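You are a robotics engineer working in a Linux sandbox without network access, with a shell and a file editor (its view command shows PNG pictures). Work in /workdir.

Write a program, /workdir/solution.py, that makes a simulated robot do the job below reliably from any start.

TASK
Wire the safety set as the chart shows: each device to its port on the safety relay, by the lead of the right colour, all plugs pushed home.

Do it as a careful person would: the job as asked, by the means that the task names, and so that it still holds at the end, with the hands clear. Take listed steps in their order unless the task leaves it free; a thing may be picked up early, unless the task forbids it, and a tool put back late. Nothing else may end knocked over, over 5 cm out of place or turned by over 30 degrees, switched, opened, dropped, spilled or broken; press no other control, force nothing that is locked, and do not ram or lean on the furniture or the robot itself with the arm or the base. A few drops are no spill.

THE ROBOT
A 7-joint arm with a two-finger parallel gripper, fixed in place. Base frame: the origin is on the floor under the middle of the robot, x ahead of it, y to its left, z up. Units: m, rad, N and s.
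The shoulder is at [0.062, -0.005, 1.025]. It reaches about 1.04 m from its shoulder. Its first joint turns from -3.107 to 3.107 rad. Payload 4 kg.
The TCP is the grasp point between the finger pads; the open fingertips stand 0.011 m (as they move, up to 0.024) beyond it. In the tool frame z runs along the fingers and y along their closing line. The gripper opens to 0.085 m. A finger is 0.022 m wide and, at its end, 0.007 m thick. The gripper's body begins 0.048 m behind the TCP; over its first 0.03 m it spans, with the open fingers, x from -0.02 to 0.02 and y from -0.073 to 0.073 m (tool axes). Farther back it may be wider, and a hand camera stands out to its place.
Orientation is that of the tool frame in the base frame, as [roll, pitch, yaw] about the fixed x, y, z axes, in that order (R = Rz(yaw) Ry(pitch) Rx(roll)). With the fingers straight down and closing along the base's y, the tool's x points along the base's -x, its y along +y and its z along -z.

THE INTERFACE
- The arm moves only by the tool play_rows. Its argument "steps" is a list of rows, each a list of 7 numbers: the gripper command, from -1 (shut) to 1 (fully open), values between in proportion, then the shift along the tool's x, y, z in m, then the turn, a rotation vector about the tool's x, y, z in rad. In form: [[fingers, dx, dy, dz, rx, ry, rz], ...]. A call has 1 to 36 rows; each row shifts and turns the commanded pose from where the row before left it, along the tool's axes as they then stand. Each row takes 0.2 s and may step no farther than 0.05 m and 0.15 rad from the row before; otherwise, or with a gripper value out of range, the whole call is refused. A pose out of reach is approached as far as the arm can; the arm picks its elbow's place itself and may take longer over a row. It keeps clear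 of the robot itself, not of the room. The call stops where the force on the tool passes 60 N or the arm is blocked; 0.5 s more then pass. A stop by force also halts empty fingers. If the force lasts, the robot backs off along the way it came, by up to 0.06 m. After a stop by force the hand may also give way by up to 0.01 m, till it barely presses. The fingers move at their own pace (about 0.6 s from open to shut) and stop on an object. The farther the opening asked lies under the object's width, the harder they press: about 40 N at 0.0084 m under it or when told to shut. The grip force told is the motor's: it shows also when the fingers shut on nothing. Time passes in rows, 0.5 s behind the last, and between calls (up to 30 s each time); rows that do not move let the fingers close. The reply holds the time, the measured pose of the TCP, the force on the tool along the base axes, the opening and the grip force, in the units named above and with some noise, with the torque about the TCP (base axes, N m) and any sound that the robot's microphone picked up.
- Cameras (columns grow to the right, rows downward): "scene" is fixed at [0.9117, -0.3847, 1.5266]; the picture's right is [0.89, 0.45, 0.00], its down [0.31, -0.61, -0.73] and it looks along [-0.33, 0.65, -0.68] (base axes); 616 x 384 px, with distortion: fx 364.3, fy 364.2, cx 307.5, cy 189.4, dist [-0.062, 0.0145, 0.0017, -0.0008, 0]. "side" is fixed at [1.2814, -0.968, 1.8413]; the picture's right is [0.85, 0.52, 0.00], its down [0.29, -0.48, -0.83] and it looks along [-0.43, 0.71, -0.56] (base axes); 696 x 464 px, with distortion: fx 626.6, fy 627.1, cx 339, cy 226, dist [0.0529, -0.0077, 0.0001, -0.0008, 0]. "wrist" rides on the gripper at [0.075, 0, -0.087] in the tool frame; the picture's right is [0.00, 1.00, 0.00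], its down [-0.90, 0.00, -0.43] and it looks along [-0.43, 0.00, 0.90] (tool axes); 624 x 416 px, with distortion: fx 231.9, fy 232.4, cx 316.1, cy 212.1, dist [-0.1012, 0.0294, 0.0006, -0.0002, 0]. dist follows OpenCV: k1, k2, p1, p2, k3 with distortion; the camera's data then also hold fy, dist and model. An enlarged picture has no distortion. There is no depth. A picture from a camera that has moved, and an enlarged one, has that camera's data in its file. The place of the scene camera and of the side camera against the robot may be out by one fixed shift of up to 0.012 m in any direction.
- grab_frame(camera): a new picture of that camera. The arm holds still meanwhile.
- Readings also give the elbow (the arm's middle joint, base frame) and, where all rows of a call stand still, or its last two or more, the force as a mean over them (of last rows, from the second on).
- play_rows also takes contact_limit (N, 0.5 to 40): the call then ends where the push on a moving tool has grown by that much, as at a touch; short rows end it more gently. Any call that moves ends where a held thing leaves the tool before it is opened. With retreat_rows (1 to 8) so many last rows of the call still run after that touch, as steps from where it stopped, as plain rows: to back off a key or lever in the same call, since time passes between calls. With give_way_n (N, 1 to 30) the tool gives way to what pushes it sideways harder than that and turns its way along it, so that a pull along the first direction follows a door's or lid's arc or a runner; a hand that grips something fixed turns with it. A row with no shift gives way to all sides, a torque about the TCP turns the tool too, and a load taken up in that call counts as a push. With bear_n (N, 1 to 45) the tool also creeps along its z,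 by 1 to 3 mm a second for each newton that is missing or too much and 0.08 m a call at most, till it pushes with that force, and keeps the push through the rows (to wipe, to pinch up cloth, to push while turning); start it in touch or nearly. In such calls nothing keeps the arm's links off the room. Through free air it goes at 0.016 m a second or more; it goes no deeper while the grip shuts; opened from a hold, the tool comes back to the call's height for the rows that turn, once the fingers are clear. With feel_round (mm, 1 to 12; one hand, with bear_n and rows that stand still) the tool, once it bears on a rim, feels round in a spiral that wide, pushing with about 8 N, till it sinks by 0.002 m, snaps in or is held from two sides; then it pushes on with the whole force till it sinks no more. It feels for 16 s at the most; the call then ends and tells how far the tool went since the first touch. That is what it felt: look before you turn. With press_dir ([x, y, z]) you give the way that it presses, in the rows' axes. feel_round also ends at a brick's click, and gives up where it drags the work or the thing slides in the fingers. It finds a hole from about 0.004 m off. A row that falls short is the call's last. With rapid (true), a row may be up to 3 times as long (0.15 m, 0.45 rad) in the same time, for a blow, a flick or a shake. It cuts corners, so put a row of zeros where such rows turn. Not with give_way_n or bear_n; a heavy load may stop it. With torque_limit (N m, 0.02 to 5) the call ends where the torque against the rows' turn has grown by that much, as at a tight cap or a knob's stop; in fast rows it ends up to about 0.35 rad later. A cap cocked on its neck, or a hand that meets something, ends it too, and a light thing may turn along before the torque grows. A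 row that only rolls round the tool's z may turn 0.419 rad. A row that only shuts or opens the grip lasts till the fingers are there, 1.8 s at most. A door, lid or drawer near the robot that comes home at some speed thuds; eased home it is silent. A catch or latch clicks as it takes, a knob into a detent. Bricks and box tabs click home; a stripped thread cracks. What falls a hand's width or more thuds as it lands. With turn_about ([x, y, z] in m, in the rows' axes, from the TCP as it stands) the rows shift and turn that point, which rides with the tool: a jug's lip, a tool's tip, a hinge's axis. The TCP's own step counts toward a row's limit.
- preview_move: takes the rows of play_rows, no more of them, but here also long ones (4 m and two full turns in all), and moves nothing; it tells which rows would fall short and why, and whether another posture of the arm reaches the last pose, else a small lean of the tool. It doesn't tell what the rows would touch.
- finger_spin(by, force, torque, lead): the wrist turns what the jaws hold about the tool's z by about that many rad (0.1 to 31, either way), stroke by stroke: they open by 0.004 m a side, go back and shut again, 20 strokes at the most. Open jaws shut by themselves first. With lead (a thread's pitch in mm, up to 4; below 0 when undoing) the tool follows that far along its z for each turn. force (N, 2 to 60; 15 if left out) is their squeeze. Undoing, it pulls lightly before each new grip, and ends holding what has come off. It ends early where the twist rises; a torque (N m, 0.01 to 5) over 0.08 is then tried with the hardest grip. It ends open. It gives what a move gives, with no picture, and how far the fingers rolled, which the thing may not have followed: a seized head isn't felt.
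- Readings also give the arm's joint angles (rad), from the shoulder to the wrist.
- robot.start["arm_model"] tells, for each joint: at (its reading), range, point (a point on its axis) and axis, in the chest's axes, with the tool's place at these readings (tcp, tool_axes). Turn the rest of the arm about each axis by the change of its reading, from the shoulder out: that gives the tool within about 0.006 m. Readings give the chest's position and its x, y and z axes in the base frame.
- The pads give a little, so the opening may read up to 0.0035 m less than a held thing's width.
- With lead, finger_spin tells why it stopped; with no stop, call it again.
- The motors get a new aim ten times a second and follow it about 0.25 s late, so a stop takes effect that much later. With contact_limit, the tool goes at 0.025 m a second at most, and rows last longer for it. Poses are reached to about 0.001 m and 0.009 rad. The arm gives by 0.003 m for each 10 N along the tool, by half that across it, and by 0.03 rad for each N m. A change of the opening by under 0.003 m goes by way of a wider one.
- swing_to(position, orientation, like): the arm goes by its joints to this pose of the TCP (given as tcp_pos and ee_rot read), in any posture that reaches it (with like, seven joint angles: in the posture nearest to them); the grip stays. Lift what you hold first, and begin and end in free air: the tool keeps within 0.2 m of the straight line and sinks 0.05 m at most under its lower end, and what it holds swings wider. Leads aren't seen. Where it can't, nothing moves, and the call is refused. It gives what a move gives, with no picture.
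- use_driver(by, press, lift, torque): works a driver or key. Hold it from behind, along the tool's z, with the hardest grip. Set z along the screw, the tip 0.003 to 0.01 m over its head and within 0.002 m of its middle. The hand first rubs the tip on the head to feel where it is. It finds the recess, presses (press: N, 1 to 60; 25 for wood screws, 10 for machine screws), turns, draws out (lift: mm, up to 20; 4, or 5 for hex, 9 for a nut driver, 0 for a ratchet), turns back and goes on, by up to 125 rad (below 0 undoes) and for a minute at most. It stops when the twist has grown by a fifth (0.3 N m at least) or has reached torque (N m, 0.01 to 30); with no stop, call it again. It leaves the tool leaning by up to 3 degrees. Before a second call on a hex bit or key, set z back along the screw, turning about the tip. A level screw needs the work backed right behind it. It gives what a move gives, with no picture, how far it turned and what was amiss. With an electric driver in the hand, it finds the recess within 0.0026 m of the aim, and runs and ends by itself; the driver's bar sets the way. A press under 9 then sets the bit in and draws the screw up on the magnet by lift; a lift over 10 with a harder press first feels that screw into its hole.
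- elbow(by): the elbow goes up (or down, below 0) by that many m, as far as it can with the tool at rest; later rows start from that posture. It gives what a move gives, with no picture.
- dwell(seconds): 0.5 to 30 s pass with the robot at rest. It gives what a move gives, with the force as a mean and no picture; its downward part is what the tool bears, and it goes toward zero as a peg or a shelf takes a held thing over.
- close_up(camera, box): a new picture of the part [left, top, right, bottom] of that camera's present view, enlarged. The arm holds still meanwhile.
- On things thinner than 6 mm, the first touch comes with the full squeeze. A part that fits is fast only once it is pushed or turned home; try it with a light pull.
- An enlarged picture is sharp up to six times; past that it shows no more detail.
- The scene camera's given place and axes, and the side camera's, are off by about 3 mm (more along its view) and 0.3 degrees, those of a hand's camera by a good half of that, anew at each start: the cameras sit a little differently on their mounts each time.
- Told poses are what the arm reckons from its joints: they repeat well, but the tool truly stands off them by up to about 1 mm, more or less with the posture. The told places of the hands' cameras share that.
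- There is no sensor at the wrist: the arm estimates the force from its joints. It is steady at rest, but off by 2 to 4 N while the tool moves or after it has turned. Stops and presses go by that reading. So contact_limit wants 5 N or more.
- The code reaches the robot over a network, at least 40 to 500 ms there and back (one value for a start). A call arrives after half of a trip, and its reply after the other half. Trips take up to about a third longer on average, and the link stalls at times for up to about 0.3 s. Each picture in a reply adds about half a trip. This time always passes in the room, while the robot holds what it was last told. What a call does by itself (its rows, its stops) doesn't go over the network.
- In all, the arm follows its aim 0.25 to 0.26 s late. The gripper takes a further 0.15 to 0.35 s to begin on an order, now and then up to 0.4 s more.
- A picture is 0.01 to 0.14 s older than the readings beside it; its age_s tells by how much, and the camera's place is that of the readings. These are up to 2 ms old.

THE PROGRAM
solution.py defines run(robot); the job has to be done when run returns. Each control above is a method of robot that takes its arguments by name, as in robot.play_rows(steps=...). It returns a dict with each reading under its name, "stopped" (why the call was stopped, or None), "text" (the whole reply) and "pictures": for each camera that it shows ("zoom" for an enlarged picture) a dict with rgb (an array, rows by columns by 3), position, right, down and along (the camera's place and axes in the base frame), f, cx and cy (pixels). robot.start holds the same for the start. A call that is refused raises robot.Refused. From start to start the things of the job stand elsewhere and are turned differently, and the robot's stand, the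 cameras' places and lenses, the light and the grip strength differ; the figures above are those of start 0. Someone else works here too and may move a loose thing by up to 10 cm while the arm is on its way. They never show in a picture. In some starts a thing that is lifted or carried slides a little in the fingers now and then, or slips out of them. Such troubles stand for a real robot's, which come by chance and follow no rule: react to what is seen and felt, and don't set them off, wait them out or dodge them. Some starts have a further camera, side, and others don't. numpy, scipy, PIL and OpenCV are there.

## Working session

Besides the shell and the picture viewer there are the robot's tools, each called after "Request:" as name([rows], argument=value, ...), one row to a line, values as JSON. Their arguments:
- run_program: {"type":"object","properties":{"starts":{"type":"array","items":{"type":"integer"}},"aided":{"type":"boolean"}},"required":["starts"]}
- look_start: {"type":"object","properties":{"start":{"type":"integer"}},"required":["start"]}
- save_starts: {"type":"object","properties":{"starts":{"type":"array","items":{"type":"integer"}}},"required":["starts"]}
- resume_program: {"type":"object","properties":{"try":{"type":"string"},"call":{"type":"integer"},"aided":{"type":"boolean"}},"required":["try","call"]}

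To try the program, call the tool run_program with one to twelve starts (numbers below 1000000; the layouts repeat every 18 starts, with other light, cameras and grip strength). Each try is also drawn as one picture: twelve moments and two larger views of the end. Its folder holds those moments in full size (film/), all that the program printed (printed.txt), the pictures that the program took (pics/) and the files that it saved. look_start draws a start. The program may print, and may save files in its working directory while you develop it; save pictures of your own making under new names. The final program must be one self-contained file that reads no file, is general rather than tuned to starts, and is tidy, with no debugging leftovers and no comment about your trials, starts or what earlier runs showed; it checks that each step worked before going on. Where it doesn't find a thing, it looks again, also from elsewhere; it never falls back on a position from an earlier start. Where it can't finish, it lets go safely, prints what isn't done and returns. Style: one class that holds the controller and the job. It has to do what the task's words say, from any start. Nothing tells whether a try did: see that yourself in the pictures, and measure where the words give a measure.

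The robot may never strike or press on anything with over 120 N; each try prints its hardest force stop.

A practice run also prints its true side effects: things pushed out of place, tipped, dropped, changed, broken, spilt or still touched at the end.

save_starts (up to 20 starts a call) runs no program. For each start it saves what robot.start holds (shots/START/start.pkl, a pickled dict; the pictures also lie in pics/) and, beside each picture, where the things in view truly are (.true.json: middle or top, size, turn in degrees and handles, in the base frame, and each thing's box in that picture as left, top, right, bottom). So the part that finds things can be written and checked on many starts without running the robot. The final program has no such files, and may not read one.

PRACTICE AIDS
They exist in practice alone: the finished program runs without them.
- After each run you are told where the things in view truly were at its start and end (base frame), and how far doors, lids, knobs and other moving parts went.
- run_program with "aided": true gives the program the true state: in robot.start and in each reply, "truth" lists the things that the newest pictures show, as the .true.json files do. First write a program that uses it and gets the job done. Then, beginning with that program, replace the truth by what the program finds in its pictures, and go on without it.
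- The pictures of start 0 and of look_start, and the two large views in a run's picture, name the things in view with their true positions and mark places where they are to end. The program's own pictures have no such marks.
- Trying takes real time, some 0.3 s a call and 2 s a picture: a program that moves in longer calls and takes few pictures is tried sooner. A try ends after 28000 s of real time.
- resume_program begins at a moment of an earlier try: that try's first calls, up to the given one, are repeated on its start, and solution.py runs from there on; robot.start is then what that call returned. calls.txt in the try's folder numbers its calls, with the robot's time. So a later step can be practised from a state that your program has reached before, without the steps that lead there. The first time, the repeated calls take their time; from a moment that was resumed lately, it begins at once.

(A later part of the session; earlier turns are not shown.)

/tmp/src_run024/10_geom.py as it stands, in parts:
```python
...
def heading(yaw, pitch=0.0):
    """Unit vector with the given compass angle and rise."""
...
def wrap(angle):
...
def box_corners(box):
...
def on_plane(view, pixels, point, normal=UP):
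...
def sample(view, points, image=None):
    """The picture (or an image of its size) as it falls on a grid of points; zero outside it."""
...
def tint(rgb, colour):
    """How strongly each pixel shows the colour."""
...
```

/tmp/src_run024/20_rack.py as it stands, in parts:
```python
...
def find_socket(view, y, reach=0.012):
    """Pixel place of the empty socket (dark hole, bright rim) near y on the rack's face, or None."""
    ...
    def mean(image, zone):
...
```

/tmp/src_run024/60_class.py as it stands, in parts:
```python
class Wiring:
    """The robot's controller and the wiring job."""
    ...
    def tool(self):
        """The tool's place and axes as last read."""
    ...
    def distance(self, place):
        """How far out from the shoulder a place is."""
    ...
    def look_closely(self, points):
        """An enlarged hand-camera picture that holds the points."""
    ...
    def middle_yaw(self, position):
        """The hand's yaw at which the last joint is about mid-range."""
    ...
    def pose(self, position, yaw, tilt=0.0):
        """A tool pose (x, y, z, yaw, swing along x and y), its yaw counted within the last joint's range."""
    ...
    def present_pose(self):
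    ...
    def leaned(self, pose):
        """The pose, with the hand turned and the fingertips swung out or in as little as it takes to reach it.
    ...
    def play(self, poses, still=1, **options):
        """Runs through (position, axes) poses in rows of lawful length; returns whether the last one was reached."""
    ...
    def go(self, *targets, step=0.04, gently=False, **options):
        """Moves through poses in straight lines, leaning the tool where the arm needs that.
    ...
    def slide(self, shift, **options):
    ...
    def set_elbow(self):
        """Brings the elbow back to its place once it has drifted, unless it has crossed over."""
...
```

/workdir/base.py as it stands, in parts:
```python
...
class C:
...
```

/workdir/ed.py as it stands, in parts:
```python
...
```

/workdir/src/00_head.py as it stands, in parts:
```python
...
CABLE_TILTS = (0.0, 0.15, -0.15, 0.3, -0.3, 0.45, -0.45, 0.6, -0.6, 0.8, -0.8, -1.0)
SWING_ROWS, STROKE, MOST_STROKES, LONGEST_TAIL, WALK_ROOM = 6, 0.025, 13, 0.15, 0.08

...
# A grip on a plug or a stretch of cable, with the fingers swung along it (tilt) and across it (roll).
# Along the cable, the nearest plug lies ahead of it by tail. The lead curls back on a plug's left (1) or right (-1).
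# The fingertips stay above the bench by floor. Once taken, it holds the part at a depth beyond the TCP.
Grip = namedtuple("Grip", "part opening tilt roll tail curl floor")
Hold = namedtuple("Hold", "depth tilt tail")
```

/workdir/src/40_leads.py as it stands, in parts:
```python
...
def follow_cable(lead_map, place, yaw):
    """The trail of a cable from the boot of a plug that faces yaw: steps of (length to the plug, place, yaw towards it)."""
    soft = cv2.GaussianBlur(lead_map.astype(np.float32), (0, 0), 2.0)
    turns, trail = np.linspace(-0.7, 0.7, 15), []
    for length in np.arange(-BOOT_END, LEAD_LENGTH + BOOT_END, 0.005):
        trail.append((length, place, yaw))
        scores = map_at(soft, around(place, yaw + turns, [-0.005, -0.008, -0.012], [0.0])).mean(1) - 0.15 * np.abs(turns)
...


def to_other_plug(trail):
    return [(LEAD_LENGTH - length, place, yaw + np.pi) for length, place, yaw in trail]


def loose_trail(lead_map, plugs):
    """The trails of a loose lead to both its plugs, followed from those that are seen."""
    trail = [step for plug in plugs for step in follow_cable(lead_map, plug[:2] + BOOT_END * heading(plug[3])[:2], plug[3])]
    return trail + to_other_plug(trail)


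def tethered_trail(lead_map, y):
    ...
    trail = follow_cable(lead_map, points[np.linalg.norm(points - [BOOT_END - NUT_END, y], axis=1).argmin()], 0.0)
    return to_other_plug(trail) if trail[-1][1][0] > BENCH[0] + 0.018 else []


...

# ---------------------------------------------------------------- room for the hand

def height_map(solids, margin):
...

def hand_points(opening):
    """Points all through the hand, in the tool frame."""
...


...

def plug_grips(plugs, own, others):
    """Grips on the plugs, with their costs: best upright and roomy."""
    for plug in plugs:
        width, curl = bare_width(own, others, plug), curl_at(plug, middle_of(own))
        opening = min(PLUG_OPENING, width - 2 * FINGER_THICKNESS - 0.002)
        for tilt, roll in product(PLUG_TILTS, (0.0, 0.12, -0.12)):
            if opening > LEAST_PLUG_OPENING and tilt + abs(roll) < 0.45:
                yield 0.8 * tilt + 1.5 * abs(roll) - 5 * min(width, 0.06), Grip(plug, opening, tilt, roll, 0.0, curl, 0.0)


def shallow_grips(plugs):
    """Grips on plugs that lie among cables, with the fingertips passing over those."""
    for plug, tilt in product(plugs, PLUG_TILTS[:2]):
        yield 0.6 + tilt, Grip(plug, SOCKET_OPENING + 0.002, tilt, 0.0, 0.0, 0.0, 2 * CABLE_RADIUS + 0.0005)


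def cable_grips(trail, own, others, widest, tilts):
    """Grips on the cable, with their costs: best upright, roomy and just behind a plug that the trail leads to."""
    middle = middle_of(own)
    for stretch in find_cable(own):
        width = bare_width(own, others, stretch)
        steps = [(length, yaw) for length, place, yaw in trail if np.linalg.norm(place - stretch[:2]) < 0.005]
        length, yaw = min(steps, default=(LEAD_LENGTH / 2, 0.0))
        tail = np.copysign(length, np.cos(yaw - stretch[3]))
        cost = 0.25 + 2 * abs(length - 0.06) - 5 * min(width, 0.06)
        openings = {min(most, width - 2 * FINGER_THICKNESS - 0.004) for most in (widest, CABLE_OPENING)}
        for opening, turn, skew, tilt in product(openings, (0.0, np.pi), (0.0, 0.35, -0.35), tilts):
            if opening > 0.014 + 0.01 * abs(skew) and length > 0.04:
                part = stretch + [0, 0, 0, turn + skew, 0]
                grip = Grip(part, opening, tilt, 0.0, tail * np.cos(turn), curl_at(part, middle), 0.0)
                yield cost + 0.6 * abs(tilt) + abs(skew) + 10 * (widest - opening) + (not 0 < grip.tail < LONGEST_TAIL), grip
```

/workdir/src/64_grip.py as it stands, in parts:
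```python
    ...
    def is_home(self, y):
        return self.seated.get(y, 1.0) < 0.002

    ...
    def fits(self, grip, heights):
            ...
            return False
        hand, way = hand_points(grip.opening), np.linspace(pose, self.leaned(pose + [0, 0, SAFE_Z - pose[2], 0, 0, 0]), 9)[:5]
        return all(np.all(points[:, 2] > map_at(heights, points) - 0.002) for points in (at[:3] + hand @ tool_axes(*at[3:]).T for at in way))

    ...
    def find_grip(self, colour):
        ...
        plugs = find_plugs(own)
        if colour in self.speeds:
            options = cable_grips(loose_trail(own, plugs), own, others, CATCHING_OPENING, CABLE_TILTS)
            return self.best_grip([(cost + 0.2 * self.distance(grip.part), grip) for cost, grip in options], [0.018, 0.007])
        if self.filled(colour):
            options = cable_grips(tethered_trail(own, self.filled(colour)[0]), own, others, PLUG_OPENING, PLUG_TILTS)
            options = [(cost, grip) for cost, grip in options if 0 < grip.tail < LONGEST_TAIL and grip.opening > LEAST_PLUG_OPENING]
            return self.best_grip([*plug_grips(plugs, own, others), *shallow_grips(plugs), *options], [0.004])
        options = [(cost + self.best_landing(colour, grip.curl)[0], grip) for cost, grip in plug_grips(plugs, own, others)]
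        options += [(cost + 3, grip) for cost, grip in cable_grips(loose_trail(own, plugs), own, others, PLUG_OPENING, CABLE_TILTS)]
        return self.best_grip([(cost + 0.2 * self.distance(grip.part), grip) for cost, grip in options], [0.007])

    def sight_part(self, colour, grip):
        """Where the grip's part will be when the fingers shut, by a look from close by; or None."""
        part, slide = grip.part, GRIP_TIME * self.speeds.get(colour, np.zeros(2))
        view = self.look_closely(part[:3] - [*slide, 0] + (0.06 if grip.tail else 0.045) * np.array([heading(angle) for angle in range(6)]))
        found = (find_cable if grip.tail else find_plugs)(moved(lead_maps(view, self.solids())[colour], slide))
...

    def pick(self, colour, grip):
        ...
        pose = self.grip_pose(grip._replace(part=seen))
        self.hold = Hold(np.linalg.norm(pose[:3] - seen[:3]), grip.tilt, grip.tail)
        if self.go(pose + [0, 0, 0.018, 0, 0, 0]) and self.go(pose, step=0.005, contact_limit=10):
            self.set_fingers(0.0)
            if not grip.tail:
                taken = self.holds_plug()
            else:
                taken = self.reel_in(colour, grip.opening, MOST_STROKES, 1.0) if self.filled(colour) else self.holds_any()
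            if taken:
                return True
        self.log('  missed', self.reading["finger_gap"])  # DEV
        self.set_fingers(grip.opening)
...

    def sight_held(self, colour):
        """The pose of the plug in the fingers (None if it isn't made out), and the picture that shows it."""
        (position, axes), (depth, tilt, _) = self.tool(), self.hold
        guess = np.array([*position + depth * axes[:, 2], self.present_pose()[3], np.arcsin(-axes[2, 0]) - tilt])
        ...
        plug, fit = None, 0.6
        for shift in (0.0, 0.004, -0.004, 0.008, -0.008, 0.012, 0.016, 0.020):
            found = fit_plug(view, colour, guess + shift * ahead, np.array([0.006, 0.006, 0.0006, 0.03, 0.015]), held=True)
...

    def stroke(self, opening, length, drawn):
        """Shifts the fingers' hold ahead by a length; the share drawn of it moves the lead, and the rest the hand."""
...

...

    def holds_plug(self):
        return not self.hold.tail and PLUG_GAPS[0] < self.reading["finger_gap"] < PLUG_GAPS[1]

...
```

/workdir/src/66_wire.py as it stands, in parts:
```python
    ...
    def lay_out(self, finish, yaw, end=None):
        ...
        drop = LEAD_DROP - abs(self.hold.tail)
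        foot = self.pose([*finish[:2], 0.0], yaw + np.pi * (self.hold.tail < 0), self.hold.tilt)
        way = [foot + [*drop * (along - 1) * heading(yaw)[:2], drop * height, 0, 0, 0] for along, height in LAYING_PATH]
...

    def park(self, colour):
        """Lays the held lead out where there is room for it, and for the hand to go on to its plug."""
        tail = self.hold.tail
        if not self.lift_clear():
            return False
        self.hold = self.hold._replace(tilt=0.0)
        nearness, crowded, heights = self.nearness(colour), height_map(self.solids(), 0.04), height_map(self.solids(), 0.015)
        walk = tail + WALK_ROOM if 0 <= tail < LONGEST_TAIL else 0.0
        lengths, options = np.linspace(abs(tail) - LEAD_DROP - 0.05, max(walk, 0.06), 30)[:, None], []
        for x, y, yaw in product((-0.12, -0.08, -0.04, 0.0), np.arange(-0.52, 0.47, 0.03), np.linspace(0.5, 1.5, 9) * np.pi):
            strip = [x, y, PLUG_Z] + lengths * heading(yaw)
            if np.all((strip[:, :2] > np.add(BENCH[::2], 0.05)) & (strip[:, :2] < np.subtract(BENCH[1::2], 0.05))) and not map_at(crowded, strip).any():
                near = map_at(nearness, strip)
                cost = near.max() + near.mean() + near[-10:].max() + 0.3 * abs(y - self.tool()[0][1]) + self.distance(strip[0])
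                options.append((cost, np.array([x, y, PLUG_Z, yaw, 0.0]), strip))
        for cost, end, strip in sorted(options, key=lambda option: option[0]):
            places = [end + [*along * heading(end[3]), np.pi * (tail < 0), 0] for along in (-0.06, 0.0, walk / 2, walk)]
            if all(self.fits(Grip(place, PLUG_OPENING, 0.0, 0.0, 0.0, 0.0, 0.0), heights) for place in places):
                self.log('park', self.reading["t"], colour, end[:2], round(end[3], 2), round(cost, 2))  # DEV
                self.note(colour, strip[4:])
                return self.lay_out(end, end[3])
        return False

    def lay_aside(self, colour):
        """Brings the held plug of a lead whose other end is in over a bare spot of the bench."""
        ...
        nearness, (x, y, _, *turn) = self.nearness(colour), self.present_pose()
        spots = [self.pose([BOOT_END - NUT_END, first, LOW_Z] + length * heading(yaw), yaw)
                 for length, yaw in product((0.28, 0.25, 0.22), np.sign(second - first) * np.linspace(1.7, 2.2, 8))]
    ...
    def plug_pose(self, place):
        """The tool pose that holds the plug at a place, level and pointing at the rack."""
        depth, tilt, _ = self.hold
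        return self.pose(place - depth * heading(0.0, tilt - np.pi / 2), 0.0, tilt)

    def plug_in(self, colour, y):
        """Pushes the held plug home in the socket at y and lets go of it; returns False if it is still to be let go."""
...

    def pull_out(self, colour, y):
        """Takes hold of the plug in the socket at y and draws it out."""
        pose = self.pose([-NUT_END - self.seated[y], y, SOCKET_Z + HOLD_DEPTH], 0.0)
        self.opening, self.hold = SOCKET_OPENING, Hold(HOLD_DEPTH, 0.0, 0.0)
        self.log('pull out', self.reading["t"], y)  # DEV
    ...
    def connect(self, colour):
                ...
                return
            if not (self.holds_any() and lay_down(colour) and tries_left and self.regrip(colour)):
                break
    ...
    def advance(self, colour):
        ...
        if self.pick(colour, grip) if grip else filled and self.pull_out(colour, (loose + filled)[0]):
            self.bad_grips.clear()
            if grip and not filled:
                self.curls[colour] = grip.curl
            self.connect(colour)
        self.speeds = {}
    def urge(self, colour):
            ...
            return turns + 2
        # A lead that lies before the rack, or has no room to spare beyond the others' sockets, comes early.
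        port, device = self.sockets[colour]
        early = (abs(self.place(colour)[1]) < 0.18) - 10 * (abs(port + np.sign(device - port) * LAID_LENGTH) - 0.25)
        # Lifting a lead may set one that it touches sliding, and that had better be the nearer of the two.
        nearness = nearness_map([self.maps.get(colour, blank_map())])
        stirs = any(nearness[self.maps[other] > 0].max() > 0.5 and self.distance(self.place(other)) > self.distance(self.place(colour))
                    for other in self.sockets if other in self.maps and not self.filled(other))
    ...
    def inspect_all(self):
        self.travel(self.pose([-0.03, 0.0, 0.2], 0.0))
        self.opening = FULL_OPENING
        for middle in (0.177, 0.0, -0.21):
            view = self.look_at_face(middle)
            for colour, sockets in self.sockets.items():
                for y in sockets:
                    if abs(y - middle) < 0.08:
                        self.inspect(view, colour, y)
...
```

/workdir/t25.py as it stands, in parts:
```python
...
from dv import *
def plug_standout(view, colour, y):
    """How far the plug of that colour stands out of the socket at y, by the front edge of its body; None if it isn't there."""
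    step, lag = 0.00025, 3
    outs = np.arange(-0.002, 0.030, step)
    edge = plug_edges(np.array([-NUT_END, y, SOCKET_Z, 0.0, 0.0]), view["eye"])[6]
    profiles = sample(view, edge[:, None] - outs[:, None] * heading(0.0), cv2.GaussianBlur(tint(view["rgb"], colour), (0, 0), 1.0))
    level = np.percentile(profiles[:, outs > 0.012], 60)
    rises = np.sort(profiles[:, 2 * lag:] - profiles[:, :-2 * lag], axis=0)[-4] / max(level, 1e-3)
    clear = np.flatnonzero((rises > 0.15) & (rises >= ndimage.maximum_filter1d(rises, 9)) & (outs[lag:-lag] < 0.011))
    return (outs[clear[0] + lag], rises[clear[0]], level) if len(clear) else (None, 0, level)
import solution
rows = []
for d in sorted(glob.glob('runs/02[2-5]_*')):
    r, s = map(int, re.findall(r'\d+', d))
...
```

```bash
cd /workdir; cp -r src /tmp/src_run025; cat > e_7.py <<'EOF'
from ed import sub
# ---- head
sub('00_head.py', '''SWING_ROWS, STROKE, MOST_STROKES, LONGEST_TAIL, WALK_ROOM = 6, 0.025, 13, 0.15, 0.08''',
 '''SWING_ROWS, STROKE, LONGEST_TAIL = 6, 0.025, 0.15

# How far a plug may seem to stand out when it is home, and how far when it stays in its socket without having clicked.
HOME_OUT, LODGED_OUT = 0.0021, 0.0065''')
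sub('00_head.py', '''# Along the cable, the nearest plug lies ahead of it by tail. The lead curls back on a plug's left (1) or right (-1).
# The fingertips stay above the bench by floor. Once taken, it holds the part at a depth beyond the TCP.
Grip = namedtuple("Grip", "part opening tilt roll tail curl floor")
Hold = namedtuple("Hold", "depth tilt tail")''',
'''# The fingertips stay above the bench by floor. The nearest plug is tail away along the cable, counted below zero
# where the grip only serves to carry the lead. The lead curls back on the left (1) or right (-1), and most of it
# lies at the angle lie from the part's heading. Once taken, the grip holds the part at a depth beyond the TCP.
Grip = namedtuple("Grip", "part opening tilt roll floor tail curl lie", defaults=(0.0, 0.0, 0.0, 0.0, 0.0, np.pi))
Hold = namedtuple("Hold", "depth tilt tail lie", defaults=(HOLD_DEPTH, 0.0, 0.0, np.pi))''')
sub('60_class.py', 'Hold(HOLD_DEPTH, 0.0, 0.0)', 'Hold()')
# ---- leads
sub('40_leads.py', '''# ---------------------------------------------------------------- room for the hand
''', '''def plug_standout(view, colour, y):
    """How far the plug of that colour stands out of the socket at y, by its body's front edge; infinite if it isn't there."""
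    outs, lag = np.arange(-0.002, 0.030, 0.00025), 3
    edge = plug_edges(np.array([-NUT_END, y, SOCKET_Z, 0.0, 0.0]), view["eye"])[6]
    profiles = sample(view, edge[:, None] - outs[:, None] * heading(0.0), cv2.GaussianBlur(tint(view["rgb"], colour), (0, 0), 1.0))
    level = np.percentile(profiles[:, outs > 0.012], 60)
    rises = np.sort(profiles[:, 2 * lag:] - profiles[:, :-2 * lag], axis=0)[-4]
    edges = outs[lag:-lag][(rises > 0.15 * level) & (rises >= ndimage.maximum_filter1d(rises, 9))]
    return edges[0] if level > 0.08 and len(edges) and edges[0] < 0.011 else np.inf


# ---------------------------------------------------------------- room for the hand
''')
src = open('src/40_leads.py').read()
i = src.index('def plug_grips(')
open('src/40_leads.py', 'w').write(src[:i] + '''def plug_grips(plugs, own, others):
    """Grips on the plugs, with their costs: best upright and roomy."""
    for plug in plugs:
        width, curl = bare_width(own, others, plug), curl_at(plug, middle_of(own))
        opening = min(PLUG_OPENING, width - 2 * FINGER_THICKNESS - 0.002)
        for tilt, roll in product(PLUG_TILTS, (0.0, 0.12, -0.12)):
            if opening > LEAST_PLUG_OPENING and tilt + abs(roll) < 0.45:
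                yield 0.8 * tilt + 1.5 * abs(roll) - 5 * min(width, 0.06), Grip(plug, opening, tilt, roll, curl=curl)


def shallow_grips(plugs):
    """Grips on plugs that lie among cables, with the fingertips passing over those."""
    for plug, tilt in product(plugs, PLUG_TILTS[:2]):
        yield 0.6 + tilt, Grip(plug, SOCKET_OPENING + 0.002, tilt, floor=2 * CABLE_RADIUS + 0.0005)


def cable_holds(trail, own, others, widest):
    """Ways to set the fingers on a lead's cable: (cost, part, opening, the trail's step there or None)."""
    for stretch in find_cable(own):
        width = bare_width(own, others, stretch)
        steps = sorted((step for step in trail if np.linalg.norm(step.place - stretch[:2]) < 0.005), key=lambda step: step.length)
        clear = steps and all(min(step.length, LEAD_LENGTH - step.length) < steps[0].length + 0.04 for step in steps)
        openings = {min(most, width - 2 * FINGER_THICKNESS - 0.004) for most in (widest, CABLE_OPENING)}
        for opening, turn, skew in product(openings, (0.0, np.pi), (0.0, 0.35, -0.35)):
            if opening > 0.014 + 0.01 * abs(skew):
                cost = abs(skew) + 10 * (widest - opening) - 5 * min(width, 0.06)
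                yield cost, stretch + [0, 0, 0, turn + skew, 0], opening, steps[0] if clear else None


def reeling_grips(holds, middle):
    """Grips on the cable from which to reel a plug in, with their costs: best just behind it, with no bend between."""
    for (cost, part, opening, step), tilt in product(holds, PLUG_TILTS):
        if step and 0.04 < step.length < LONGEST_TAIL and np.cos(step.yaw - part[3]) > 0 and opening > LEAST_PLUG_OPENING:
            cost += 0.25 + 0.8 * tilt + 2 * abs(step.length - 0.06) + max(0.0, step.bend - 0.5)
            yield cost, Grip(part, opening, tilt, tail=step.length, curl=curl_at(part, middle))


def carrying_grips(holds, middle):
    """Grips on the cable by which to carry the lead elsewhere, with their costs: best at its middle."""
    for (cost, part, opening, step), tilt in product(holds, CABLE_TILTS):
        length = step.length if step else LEAD_LENGTH / 2
        lie = np.arctan2(*(middle - part[:2])[::-1]) - part[3]
        cost += 0.6 * abs(tilt) + 6 * abs(length - LEAD_LENGTH / 2) + 0.3 * (step is None) * (1 - abs(np.sin(lie)))
        yield cost, Grip(part, opening, tilt, tail=-length, lie=lie)
''')
sub('40_leads.py', '''    """The trail of a cable from the boot of a plug that faces yaw: steps of (length to the plug, place, yaw towards it)."""''',
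 '''    """The trail of a cable from the boot of a plug that faces yaw, as steps."""''')
sub('40_leads.py', '''    turns, trail = np.linspace(-0.7, 0.7, 15), []
    for length in np.arange(-BOOT_END, LEAD_LENGTH + BOOT_END, 0.005):
        trail.append((length, place, yaw))''', '''    turns, trail, first_yaw = np.linspace(-0.7, 0.7, 15), [], yaw
    for length in np.arange(-BOOT_END, LEAD_LENGTH + BOOT_END, 0.005):
        trail.append(Step(length, place, yaw, abs(yaw - first_yaw)))''')
sub('40_leads.py', '''    return [(LEAD_LENGTH - length, place, yaw + np.pi) for length, place, yaw in trail]''',
 '''    return [Step(LEAD_LENGTH - length, place, yaw + np.pi, abs(yaw - trail[-1].yaw)) for length, place, yaw, _ in trail]''')
sub('40_leads.py', 'trail[-1][1][0] > BENCH[0]', 'trail[-1].place[0] > BENCH[0]')
sub('00_head.py', '''Hold = namedtuple("Hold", "depth tilt tail lie", defaults=(HOLD_DEPTH, 0.0, 0.0, np.pi))''',
'''Hold = namedtuple("Hold", "depth tilt tail lie", defaults=(HOLD_DEPTH, 0.0, 0.0, np.pi))

# A place on a cable, with the length along it to a plug, the direction towards that, and how far it bends on the way.
Step = namedtuple("Step", "length place yaw bend")''')
# ---- grip
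sub('64_grip.py', 'self.seated.get(y, 1.0) < 0.002', 'self.seated.get(y, np.inf) < HOME_OUT')
sub('64_grip.py', '''        hand, way = hand_points(grip.opening), np.linspace(pose, self.leaned(pose + [0, 0, SAFE_Z - pose[2], 0, 0, 0]), 9)[:5]
''', '''        hand, way = hand_points(grip.opening), [*np.linspace(pose, self.leaned(pose + [0, 0, SAFE_Z - pose[2], 0, 0, 0]), 9)[:5]]
        if grip.tail > 0:
            way.append(pose - [*STROKE * heading(pose[3]), 0, 0, 0])
''')
src = open('src/64_grip.py').read()
i, j = src.index("        if colour in self.speeds:\n            options = cable_grips"), src.index("    def sight_part")
src = src[:i] + '''        if self.filled(colour):
            holds = cable_holds(tethered_trail(own, self.filled(colour)[0]), own, others, PLUG_OPENING)
            return self.best_grip([*plug_grips(plugs, own, others), *shallow_grips(plugs), *reeling_grips(holds, middle_of(own))], [0.004])
        sliding = colour in self.speeds
        holds = list(cable_holds(loose_trail(own, plugs), own, others, CATCHING_OPENING if sliding else PLUG_OPENING))
        options = [(cost + 0.6, grip) for cost, grip in reeling_grips(holds, middle_of(own))] + [*plug_grips(plugs * (not sliding), own, others)]
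        landings = {curl: self.best_landing(colour, curl)[0] for curl in {round(grip.curl, 1) for _, grip in options}}
        options = [(cost + landings[round(grip.curl, 1)], grip) for cost, grip in options]
        options += [(cost + 4, grip) for cost, grip in carrying_grips(holds, middle_of(own))]
        return self.best_grip([(cost + 0.2 * self.distance(grip.part), grip) for cost, grip in options], [0.018] * sliding + [0.007])

''' + src[j:]
i, j = src.index("    def stroke("), src.index("    def holds_plug")
src = src[:i] + '''    def stroke(self, opening, length):
        """Draws the held lead back by a length, and takes hold again where the fingers were."""
        axes, fingers = self.tool()[1], 2 * opening / FULL_OPENING - 1
        ahead, up = length * heading(self.present_pose()[3]) @ axes, 0.002 * UP @ axes
        rows = [(-1, (up - ahead) / 2)] * 2 + [(fingers, 0 * up), (fingers, ahead - up), (fingers, 0 * up)] + [(-1, 0 * up)] * 3
        self.reading = self.robot.play_rows(steps=[[float(grip), *shift.tolist(), 0, 0, 0] for grip, shift in rows])
        self.trace()  # DEV
        self.log('  stroke', self.reading["finger_gap"])  # DEV

    def reel_in(self, colour, opening):
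        """Draws the held lead through the fingers, stroke by stroke; returns whether they got to the plug's middle."""
        for left in range(int(1.5 * self.hold.tail / STROKE) + 3, -1, -1):
            length, position = STROKE, self.tool()[0]
            if not self.holds_any() or self.reading["stopped"]:
                break
            if self.reading["finger_gap"] > PLUG_GAPS[0]:
                self.hold = Hold((position[2] - PLUG_Z) / np.cos(self.hold.tilt), self.hold.tilt)
                plug = self.sight_held(colour)[0]
                position = position + self.hold.depth * self.tool()[1][:, 2]
                length = STROKE / 2 if plug is None else (plug[:3] - position) @ heading(plug[3])
                if -0.004 < length < (0.007 if left else 0.010):
                    return True
            if left:
                self.stroke(opening, length)
        return False

    def regrip(self, colour):
        """Sets the held plug down and takes it anew, upright, without letting it out from between the fingers."""
        floor = self.present_pose() * [1, 1, 0, 1, 0, 0] + [0, 0, FINGERTIP + 0.0005, 0, 0, 0]
        self.log('  regrip')  # DEV
        self.go(floor, step=0.005, contact_limit=8)
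        self.set_fingers(PLUG_OPENING)
        if not self.go(floor, step=0.005, contact_limit=8):
            return False
        self.set_fingers(0.0)
        self.hold = Hold()
        return self.reel_in(colour, PLUG_OPENING)

''' + src[j:]
open('src/64_grip.py', 'w').write(src)
sub('64_grip.py', '''        self.hold = Hold(np.linalg.norm(pose[:3] - seen[:3]), grip.tilt, grip.tail)''', '''        self.hold = Hold(np.linalg.norm(pose[:3] - seen[:3]), grip.tilt, grip.tail, grip.lie)''')
sub('64_grip.py', '''            if not grip.tail:
                taken = self.holds_plug()
            else:
                taken = self.reel_in(colour, grip.opening, MOST_STROKES, 1.0) if self.filled(colour) else self.holds_any()
            if taken:
                return True
''', '''            if grip.tail > 0 and self.reel_in(colour, grip.opening) or (self.holds_any() if self.hold.tail else self.holds_plug()):
                return True
''')
sub('64_grip.py', '(position, axes), (depth, tilt, _) = self.tool(), self.hold', '(position, axes), (depth, tilt, _, _) = self.tool(), self.hold')
sub('64_grip.py', '(0.0, 0.004, -0.004, 0.008, -0.008, 0.012, 0.016, 0.020)', '(0.0, 0.004, -0.004, 0.008, -0.008, 0.012, 0.016, 0.020, -0.012, -0.017)')
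# ---- wire
sub('66_wire.py', 'yaw + np.pi * (self.hold.tail < 0), self.hold.tilt)', 'yaw + np.pi - self.hold.lie, self.hold.tilt)')
src = open('src/66_wire.py').read()
i, j = src.index("    def park("), src.index("    def lay_aside")
src = src[:i] + '''    def park(self, colour):
        """Lays the held lead out where there is room for it, if it can with its end towards the rack, which stops it sliding."""
        if not self.lift_clear():
            return False
        self.hold = self.hold._replace(tilt=0.0)
        nearness, crowded, heights = self.nearness(colour), height_map(self.solids(), 0.025), height_map(self.solids(), 0.015)
        length, options = LEAD_DROP - abs(self.hold.tail), []
        for x, y, yaw in product(np.arange(-0.17, -0.07, 0.015), np.arange(-0.52, 0.47, 0.03), np.linspace(-0.5, 0.5, 17) * np.pi):
            strip = around([x, y], yaw, np.linspace(-0.01, length, 20), [-0.03, 0.0, 0.03])
            if np.all((strip > np.add(BENCH[::2], 0.04)) & (strip < np.subtract(BENCH[1::2], 0.04))) and not map_at(crowded, strip).any():
                near, end = map_at(nearness, strip), [x, y] + length * heading(yaw)[:2]
                runways = around(end, yaw + np.linspace(-0.5, 0.5, 7), np.arange(0.0, 0.2, 0.01), [0.0])
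                walled = np.maximum.accumulate(map_at(heights, runways) % 1 > 0.05, axis=1).mean()
                cost = near.max() + near.mean() + map_at(nearness, runways).mean() - 2 * walled + self.distance(end) - 3 * x
                options.append((cost, np.array([x, y, PLUG_Z, yaw - self.hold.lie, 0.0]), yaw, strip))
        for cost, part, yaw, strip in sorted(options, key=lambda option: option[0]):
            if self.fits(Grip(part, PLUG_OPENING), heights):
                self.log('park', self.reading["t"], colour, part[:2], round(yaw, 2), round(cost, 2))  # DEV
                self.note(colour, strip)
                return self.lay_out(part, yaw + np.pi)
        return False

''' + src[j:]
i, j = src.index("    def plug_in("), src.index("    def pull_out")
src = src[:i] + '''    def aim(self, colour, y, dither):
        """Lines the held plug up with the socket at y; returns the hand's x for the plug to be home, or None."""
        self.go(self.plug_pose([-PIN_END - 0.016, y, SOCKET_Z]), step=0.015)
        plug, view = self.sight_held(colour) if self.holds_plug() else (None, None)
        if plug is None:
            return None
        socket, pixel = np.array([0.0, y, SOCKET_Z]), find_socket(view, y, 0.004)
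        if pixel is not None:
            socket = (socket + on_plane(view, pixel, socket, heading(0))) / 2
        position, axes = self.tool()
        level = Rotation.from_euler("zy", [-plug[3], plug[4]]).as_matrix()
        home, axes = socket + [-NUT_END, 0, dither] + level @ (position - plug[:3]), level @ axes
        hand = home + hand_points(2 * PLUG_RADIUS) @ axes.T
        if abs(plug[4]) > 0.3 or np.any(hand[:, 2] < map_at(height_map(self.solids(), 0.002), hand)):
            return None
        return home[0] if all(self.play([(home - [PIN_END - NUT_END + 0.004, 0, 0], axes)]) for _ in range(2)) else None

    def push(self, home):
        """Pushes the held plug on towards the hand's x of home; returns whether it clicked in.

        A plug that sticks on the way is let settle in its socket and pushed once more.
        """
        for again in (True, False):
            sprung = self.slide([home + 0.006 - self.tool()[0][0], 0, 0], step=0.002, contact_limit=22)
            clicked, short = "snap" in self.reading["text"], home - self.tool()[0][0]
            self.log('  push', 'c', 'y', 'short', round(short * 1000, 1), clicked)  # DEV
            if clicked or not again or not -0.003 < short < LODGED_OUT:
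                return clicked
            self.slide([-sprung * (short + 0.006), 0, 0], step=0.004)
            self.set_fingers(SOCKET_OPENING)
            self.set_fingers(0.0)

    def plug_in(self, colour, y):
        """Pushes the held plug home in the socket at y and lets go of it; returns False if it is still to be let go."""
        self.set_elbow()
        for dither in (0.0, 0.001, -0.001):
            home = self.aim(colour, y, dither)
            if home is None:
                return False
            if self.push(home):
                self.set_fingers(SOCKET_OPENING)
                self.slide([0, 0, LOW_Z - self.tool()[0][2]], step=0.01)
                self.inspect(self.look_closely([[-0.06, y, SOCKET_Z], [0.015, y, SOCKET_Z]]), colour, y)
                return True
            self.slide([home - 0.025 - self.tool()[0][0], 0, 0], step=0.004)
        return False

    def inspect(self, view, colour, y):
        """Notes how far the plug of that colour stands out of the socket at y, after a second look if it isn't home."""
        out = plug_standout(view, colour, y)
        if out > HOME_OUT:
            self.log('  doubt', self.dumps, colour, y, round(out * 1000, 1))  # DEV
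            out = min(out, plug_standout(self.look_at_face(y - 0.03 * np.sign(y)), colour, y))
        self.log('  standout', self.dumps, colour, y, round(out * 1000, 1))  # DEV
        self.seated.pop(y, None)
        if np.isfinite(out):
            self.seated[y] = out

''' + src[j:]
open('src/66_wire.py', 'w').write(src)
sub('66_wire.py', 'depth, tilt, _ = self.hold', 'depth, tilt, _, _ = self.hold')
sub('66_wire.py', 'Hold(HOLD_DEPTH, 0.0, 0.0)', 'Hold()')
sub('66_wire.py', '''LOW_Z] + length * heading(yaw), yaw)''', '''LOW_Z] + (length - self.hold.tail) * heading(yaw), yaw)''')
sub('66_wire.py', '''            if not (self.holds_any() and lay_down(colour) and tries_left and self.regrip(colour)):''',
 '''            if not (self.holds_any() and lay_down(colour) and tries_left and self.holds_plug() and self.regrip(colour)):''')
sub('66_wire.py', '''            self.bad_grips.clear()
            if grip and not filled:
                self.curls[colour] = grip.curl
''', '''            if self.holds_plug() or not filled:
                self.bad_grips.clear()
            if grip and not filled:
                self.curls[colour] = grip.curl
''')
sub('66_wire.py', '''        # A lead that lies before the rack, or has no room to spare beyond the others' sockets, comes early.
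        port, device = self.sockets[colour]
        early = (abs(self.place(colour)[1]) < 0.18) - 10 * (abs(port + np.sign(device - port) * LAID_LENGTH) - 0.25)
        # Lifting a lead may set one that it touches sliding, and that had better be the nearer of the two.
        nearness = nearness_map([self.maps.get(colour, blank_map())])
''', '''        # A lead that lies before the rack or against it, or has no room to spare beyond the others' sockets, comes early.
        (port, device), nearness = self.sockets[colour], nearness_map([self.maps.get(colour, blank_map())])
        early = max(abs(self.place(colour)[1]) < 0.18, 0.9 * np.any(nearness[height_map(self.solids(), 0.0) % 1 > 0] > 0.6))
        early -= 10 * (abs(port + np.sign(device - port) * LAID_LENGTH) - 0.25)
        # Lifting a lead may set one that it touches sliding, and that had better be the nearer of the two.
''')
sub('66_wire.py', '''        self.travel(self.pose([-0.03, 0.0, 0.2], 0.0))
        self.opening = FULL_OPENING
        for middle in (0.177, 0.0, -0.21):
            view = self.look_at_face(middle)
''', '''        for middle in (0.177, 0.0, -0.21):
            self.travel(self.pose([-0.03, middle, 0.2], 0.0))
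            self.opening = FULL_OPENING
            view = self.look_at_face(middle)
''')
EOF
python3 e_7.py && ./build.sh && python3 chk.py | grep -v "unused local"; cat lg.py; cat t19.py
```

```text
unused globals set()
undefined attrs {'__dict__'}
unused {'saved'}
long lines [(1101, 182), (1406, 207), (1415, 284), (1416, 288), (1418, 193), (1433, 190)]
# compact log: python3 lg.py RUN START [t0 t1] [-v]
import sys,re
run,st=int(sys.argv[1]),int(sys.argv[2]); a=[x for x in sys.argv[3:] if x[0]!='-']; t0,t1=(float(a[0]),float(a[1])) if a else (0,1e9)
v='-v' in sys.argv; T='-t' in sys.argv; t=0; out=''
for l in open(f'runs/{run:03d}_start{st}/log.txt'):
    l=re.sub(r' +',' ',l.rstrip()).replace('np.float64','').replace('array','')
    m=re.match(r' \. \d+ ([\d.]+)',l)
    if m:
        t=float(m[1])
        if t0<=t<=t1:
            if v: out+='\n'+re.sub(r' J \[.*?\]| stops so far: \d+','',l)[:200]
            elif re.search('out of reach|blocked|left the|slip|thud|pop|force on',l): out+=' !!%d '%t+re.sub(r'.* J \[.*?\]| stops so far: \d+','',l)[:90]
        continue
    if not (t0<=t<=t1) or t<70: continue
    if l.startswith('STEP'): out+='\n%d %s:'%(t,l.split()[2])
    elif l.startswith('T '): out+=('\n   '+l if T else '')
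    elif l.startswith('watch'): out+=(' slide#'+l.split()[1]+re.sub(r'[ (){}\']','',l[l.index('{'):]) if '{' in l else '')
    elif l.startswith('pick'): p=l.replace('[',' ').replace(']',' ').split(); out+=' pick(%.2f,%.2f,%.1f o%s t%s%s)'%(float(p[3]),float(p[4]),float(p[6]),p[7][3:],p[8],(' cable'+p[10] if float(p[10]) else '')+(' c%.1f'%float(p[11]) if len(p)>11 else '')+(' SHALLOW' if len(p)>12 and float(p[12]) else ''))
    elif l.startswith(' stroke'): out+=' ~%.1f'%(1000*float(l.split()[1]))
    elif l.startswith('grip'): out+='' if 'True' in l else ' NOGRIP'
    elif l.startswith(' fit'): out+=' #'+l.split()[1]+('' if float(l.split()[-1])>.8 else ' fit'+l.split()[-1])
    elif l.startswith(' held'):
        f=float(re.search(r'(\S+) socket',l)[1]); out+=(' h'+l.replace('[',' ').split()[2]) if f>.8 and not v else ' held#'+l[6:l.index(' socket')]
    elif l.startswith(' push'): p=l.split(); out+=' push'+p[4]+('' if p[5]=='True' else '(no snap)')
    elif l.startswith(' inspect'):
        p=l.replace('[',' ').replace(']',' ').split(); out+='' if float(p[-1])>.7 and abs(float(p[4]))<1.2 else ' insp#%s %s %s out%s fit%s'%(p[1],p[2],p[3],p[4],p[-1])
    elif l.startswith(('first','second','park','pull')): p=l.split(); out+=' '+p[0]+'('+' '.join(p[3:])+')'
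    else: out+=' '+l.strip()[:100]
print(out)
# replays the grip planner on the survey views of a run
from dv import *
import re,time
run=int(sys.argv[1]); only=sys.argv[2]; ims=[]
for st in map(int,sys.argv[3:]):
    k=None; start=pickle.load(open(f'runs/{run:03d}_start{st}/start.pkl','rb')); maps={}
    for l in open(f'runs/{run:03d}_start{st}/log.txt'):
        if l.startswith('watch'): k=int(l.split()[1])
        if l.startswith('grip') and (only=='all' or 'False' in l) and float(l.split()[1])<(900 if st==20 else 9999):
            c=l.split()[2]; v=lv((run,st),k); w=Wiring.__new__(Wiring); w.seated=v['seated']; w.chart=v['chart']; w.start=start; w.origin=v['origin']; w.axes=v['frame']
            w.sockets=dict(yellow=(.036,.212),blue=(-.036,.142),red=(.072,-.142),orange=(0.,-.21),green=(-.072,-.278))
            w.in_sight=lead_maps(v,w.solids()); w.maps={a:b for a,b in w.in_sight.items() if b.any()}; w.speeds={}; w.bad_grips=[]; w.landings=Counter(); w.log=lambda *a:0; w.find_lead=lambda c:w.in_sight[c].sum()>400
            if only=='all' and w.filled(c) or only=='fail' and (len(w.filled(c))!=1): continue
            t=time.time(); g=w.find_grip(c); t=time.time()-t
            im=bgr(sample(v,bench_points(0.006)))
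            px=lambda p:tuple(np.round(cells(p)[::-1]).astype(int).tolist())
            ctr=g.part[:2] if g else middle_of(w.in_sight[c]) if w.in_sight[c].any() else np.zeros(2)
            if g: cv2.arrowedLine(im,px(g.part[:3]),px(g.part[:3]+.03*heading(g.part[3])),(255,0,255),2)
            i=int(np.clip(cells(ctr)[0],160,470)); j=int(np.clip(cells(ctr)[1],170,1060)); im=np.ascontiguousarray(im[i-160:i+160,j-170:j+170][::-1,::-1])
            cv2.putText(im,f'{st}:{k} {c} {t:.1f}s',(3,20),0,.6,(255,0,255),2)
            if g: cv2.putText(im,'o%d t%.1f r%.1f l%.2f c%.1f f%.3f'%(g.opening*1000,*g[2:]),(3,310),0,.6,(255,0,255),2)
            ims.append((g is None,im))
print(len(ims),sum(a for a,_ in ims)); ims=[b for _,b in sorted(ims,key=lambda t:t[0])]; show(ims[:54],8,235)
```

```bash
cd /workdir; cat > e_8.py <<'EOF'
from ed import sub
sub('40_leads.py', '''    """The trails of a loose lead to both its plugs, followed from those that are seen."""''', '''    """The trails of a loose lead's halves to their plugs, followed from those that are seen."""''')
sub('40_leads.py', '''    return trail + to_other_plug(trail)
''', '''    return [step for trail in trails for step in trail + to_other_plug(trail) if step.length <= LEAD_LENGTH / 2]
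''')
sub('40_leads.py', '''    trail = [step for plug in plugs for step in follow_cable(lead_map, plug[:2] + BOOT_END * heading(plug[3])[:2], plug[3])]''',
 '''    trails = [follow_cable(lead_map, plug[:2] + BOOT_END * heading(plug[3])[:2], plug[3]) for plug in plugs]''')
sub('40_leads.py', '''steps and all(min(step.length, LEAD_LENGTH - step.length) < steps[0].length + 0.04 for step in steps)''', '''steps and steps[-1].length < steps[0].length + 0.04''')
sub('40_leads.py', '''def hand_points(opening):''', '''def rack_map():
    """Where the rack stands on the bench."""
    return height_map(map(box_corners, RACK_BOXES), 0.0) == np.clip(height_map(map(box_corners, RACK_BOXES), 0.0), 0.05, 0.5)


def hand_points(opening):''')
sub('40_leads.py', '''    return height_map(map(box_corners, RACK_BOXES), 0.0) == np.clip(height_map(map(box_corners, RACK_BOXES), 0.0), 0.05, 0.5)
''', '''    footprint = blank_map()
    for box in RACK_BOXES:
        fill(footprint, box_corners(box))
    return footprint
''')
sub('66_wire.py', 'map_at(heights, runways) % 1 > 0.05, axis=1)', 'map_at(rack, runways), axis=1)')
sub('66_wire.py', 'length, options = LEAD_DROP - abs(self.hold.tail), []', 'length, rack, options = LEAD_DROP - abs(self.hold.tail), rack_map(), []')
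sub('66_wire.py', 'np.any(nearness[height_map(self.solids(), 0.0) % 1 > 0] > 0.6)', 'np.any(nearness * rack_map() > 0.7)')
sub('66_wire.py', '''                return clicked
''', '''                return clicked or -0.003 < short < 0.0005
''')
EOF
python3 e_8.py; ./build.sh; python3 - <<'EOF'
s=open('/workdir/lg.py').read()
i=s.index("    elif l.startswith('pick')"); j=s.index("    elif l.startswith(' stroke')")
s=s[:i]+'''    elif l.startswith('pick'): p=l.replace('[',' ').replace(']',' ').split(); out+=' pick(%.2f,%.2f,%.1f o%s t%s%s)'%(float(p[3]),float(p[4]),float(p[6]),p[7][3:],p[8],(' cable'+p[11] if float(p[11]) else '')+(' c%.1f'%float(p[12]) if float(p[11])>=0 else ' lie%.1f'%float(p[13]))+(' SHALLOW' if float(p[10]) else ''))
    elif l.startswith(' standout'): p=l.split(); out+='' if float(p[-1])<1.3 else ' OUT#%s %s %s %s'%tuple(p[1:])
'''+s[j:]
open('/workdir/lg2.py','w').write(s)
s=open('/workdir/t19.py').read()
s=s.replace("'o%d t%.1f r%.1f l%.2f c%.1f f%.3f'%(g.opening*1000,*g[2:])","'o%d t%.1f l%.2f f%d lie%.1f'%(g.opening*1000,g.tilt,g.tail,g.floor*1000,wrap(g.lie))")
s=s.replace("if only=='all' and w.filled(c) or","if only=='all' and w.filled(c) or only=='teth' and not w.filled(c) or").replace("(only=='all' or 'False' in l)","(only!='fail' or 'False' in l)")
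s=s.replace("            t=time.time(); g=","            t=time.time(); g=").replace("            ims.append((g is None,im))","            if only=='fail' or g is None or g.tail or g.floor: ims.append((g is None,im))")
open('/workdir/t19.py','w').write(s)
EOF
sed -i 's/python3 lg.py/python3 $([ $1 -le 25 ] \&\& echo lg.py || echo lg2.py)/' L; time python3 t19.py 25 all 26 18 33 19 29 27 30 21
```

```text
41 28
real	2m56.593s
user	1m49.462s
sys	0m11.021s
```

View /workdir/pics/m.png

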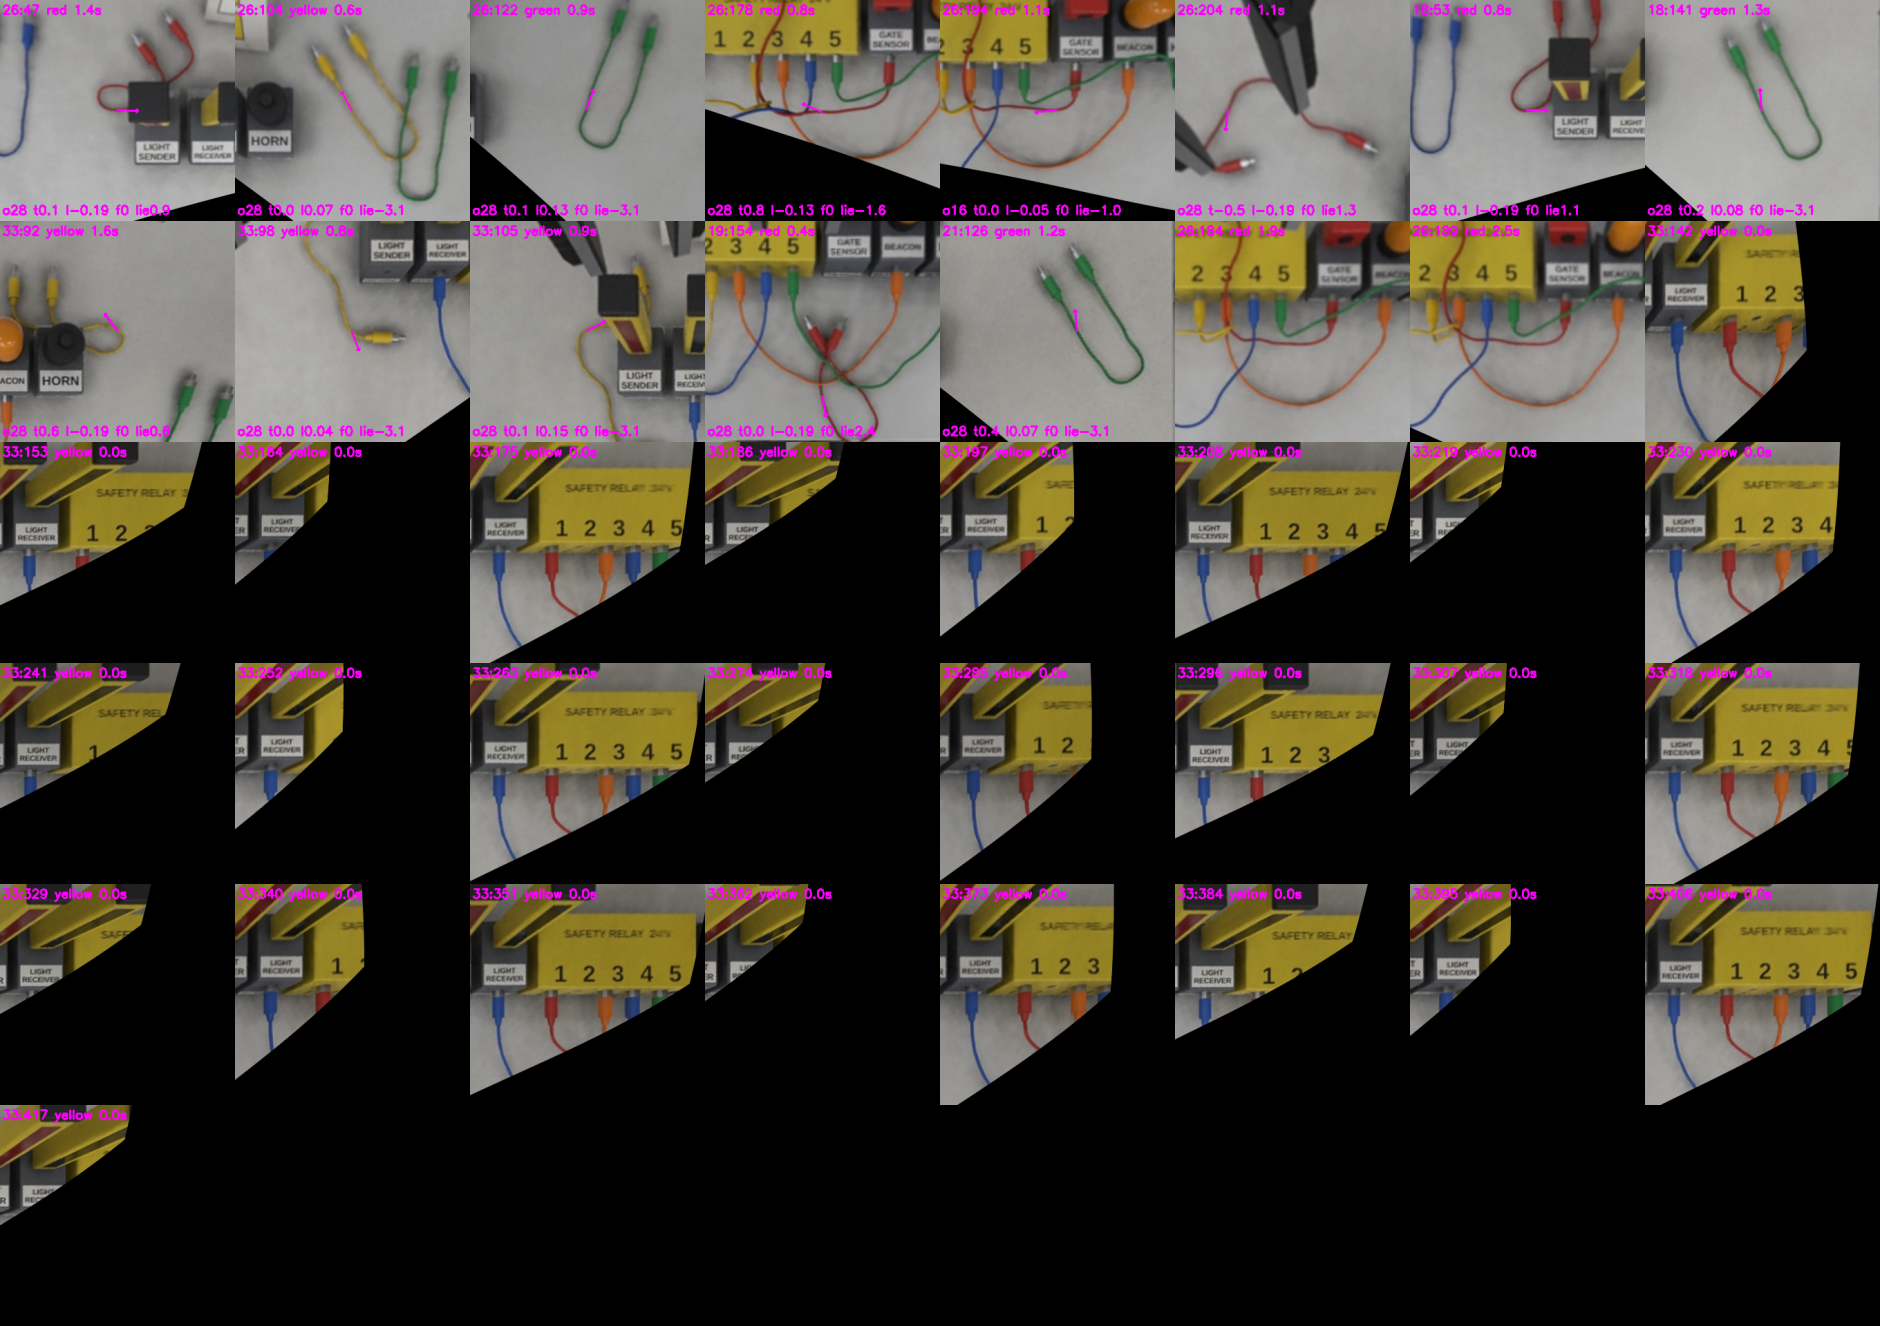

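```bash
cd /workdir; python3 - <<'EOF'
from ed import sub
sub('66_wire.py', '''                cost = near.max() + near.mean() + map_at(nearness, runways).mean() - 2 * walled + self.distance(end) - 3 * x
''', '''                cost = near.max() + near.mean() + map_at(nearness, runways).mean() - 2 * walled + self.distance(end) - 3 * x
                cost += max(0.0, abs(wrap(yaw - self.middle_yaw([*end, FINGERTIP]))) - 1.7)
''')
s=open('t19.py').read()
s=s.replace("show(ims[:54],8,235)","show(ims[:32],8,190)").replace("(900 if st==20 else 9999)","(600 if st==33 else 1600)")
open('t19.py','w').write(s)
EOF
./build.sh; time python3 t19.py 25 teth 26 19 29 30 18; cat > t26.py <<'EOF'
# park choices offline
from dv import *
import time
ims=[]
for st,k,kf,c,tail,lie in ((26,47,37,'red',-.192,.9),(18,53,41,'red',-.192,1.1),(33,92,63,'yellow',-.192,.6),(33,92,82,'yellow',-.192,.6),(26,122,114,'green',-.19,1.5),(26,122,114,'green',.06,np.pi),(18,89,77,'blue',0,np.pi)):
    v=lv((25,st),kf); w=Wiring.__new__(Wiring); w.seated=v['seated']; w.chart=v['chart']; w.start=pickle.load(open(f'runs/025_start{st}/start.pkl','rb')); w.origin=v['origin']; w.axes=v['frame']
    w.maps={}; w.seated=lv((25,st),k)['seated']; w.reading=dict(t=0)
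    S=dict(yellow=(.036,.212),blue=(-.036,.142),red=(.072,-.142),orange=(0.,-.21),green=(-.072,-.278))
    for a,(p,q) in S.items():
        if p in w.seated and q in w.seated and not (kf==63 and a=='blue'): w.note(a,[[x,y] for x in (0,-ARCH_DEPTH) for y in (p,q)])
    w.hold=Hold(.017,0,tail,lie); w.lift_clear=lambda:True; w.lay_out=lambda *a:True; w.log=lambda *a:print(st,list(w.maps),*a)
    t=time.time(); print(w.park(c),time.time()-t)
EOF
python3 t26.py
```

```text
35 11
26 ['orange'] park 0 red [-0.125 -0.52 ] 0.98 -0.43
True 0.7280588150024414
18 ['orange'] park 0 red [-0.125 -0.52 ] 0.98 -0.39
True 0.7127840518951416
33 ['red', 'orange'] park 0 yellow [-0.125 -0.52 ] 0.98 -0.39
True 0.7289783954620361
33 ['blue', 'red', 'orange'] park 0 yellow [-0.125 -0.52 ] 0.98 -0.39
True 1.169440746307373
26 ['yellow', 'blue', 'red', 'orange'] park 0 green [-0.125 -0.52 ] 0.98 -0.48
True 0.8888440132141113
26 ['yellow', 'blue', 'red', 'orange'] park 0 green [-0.08  0.44] -0.59 0.98
True 0.7201309204101562
18 ['red', 'orange'] park 0 blue [-0.08  0.14] 1.57 0.93
True 0.6811318397521973
real	1m18.277s
user	0m53.440s
sys	0m5.719s
```

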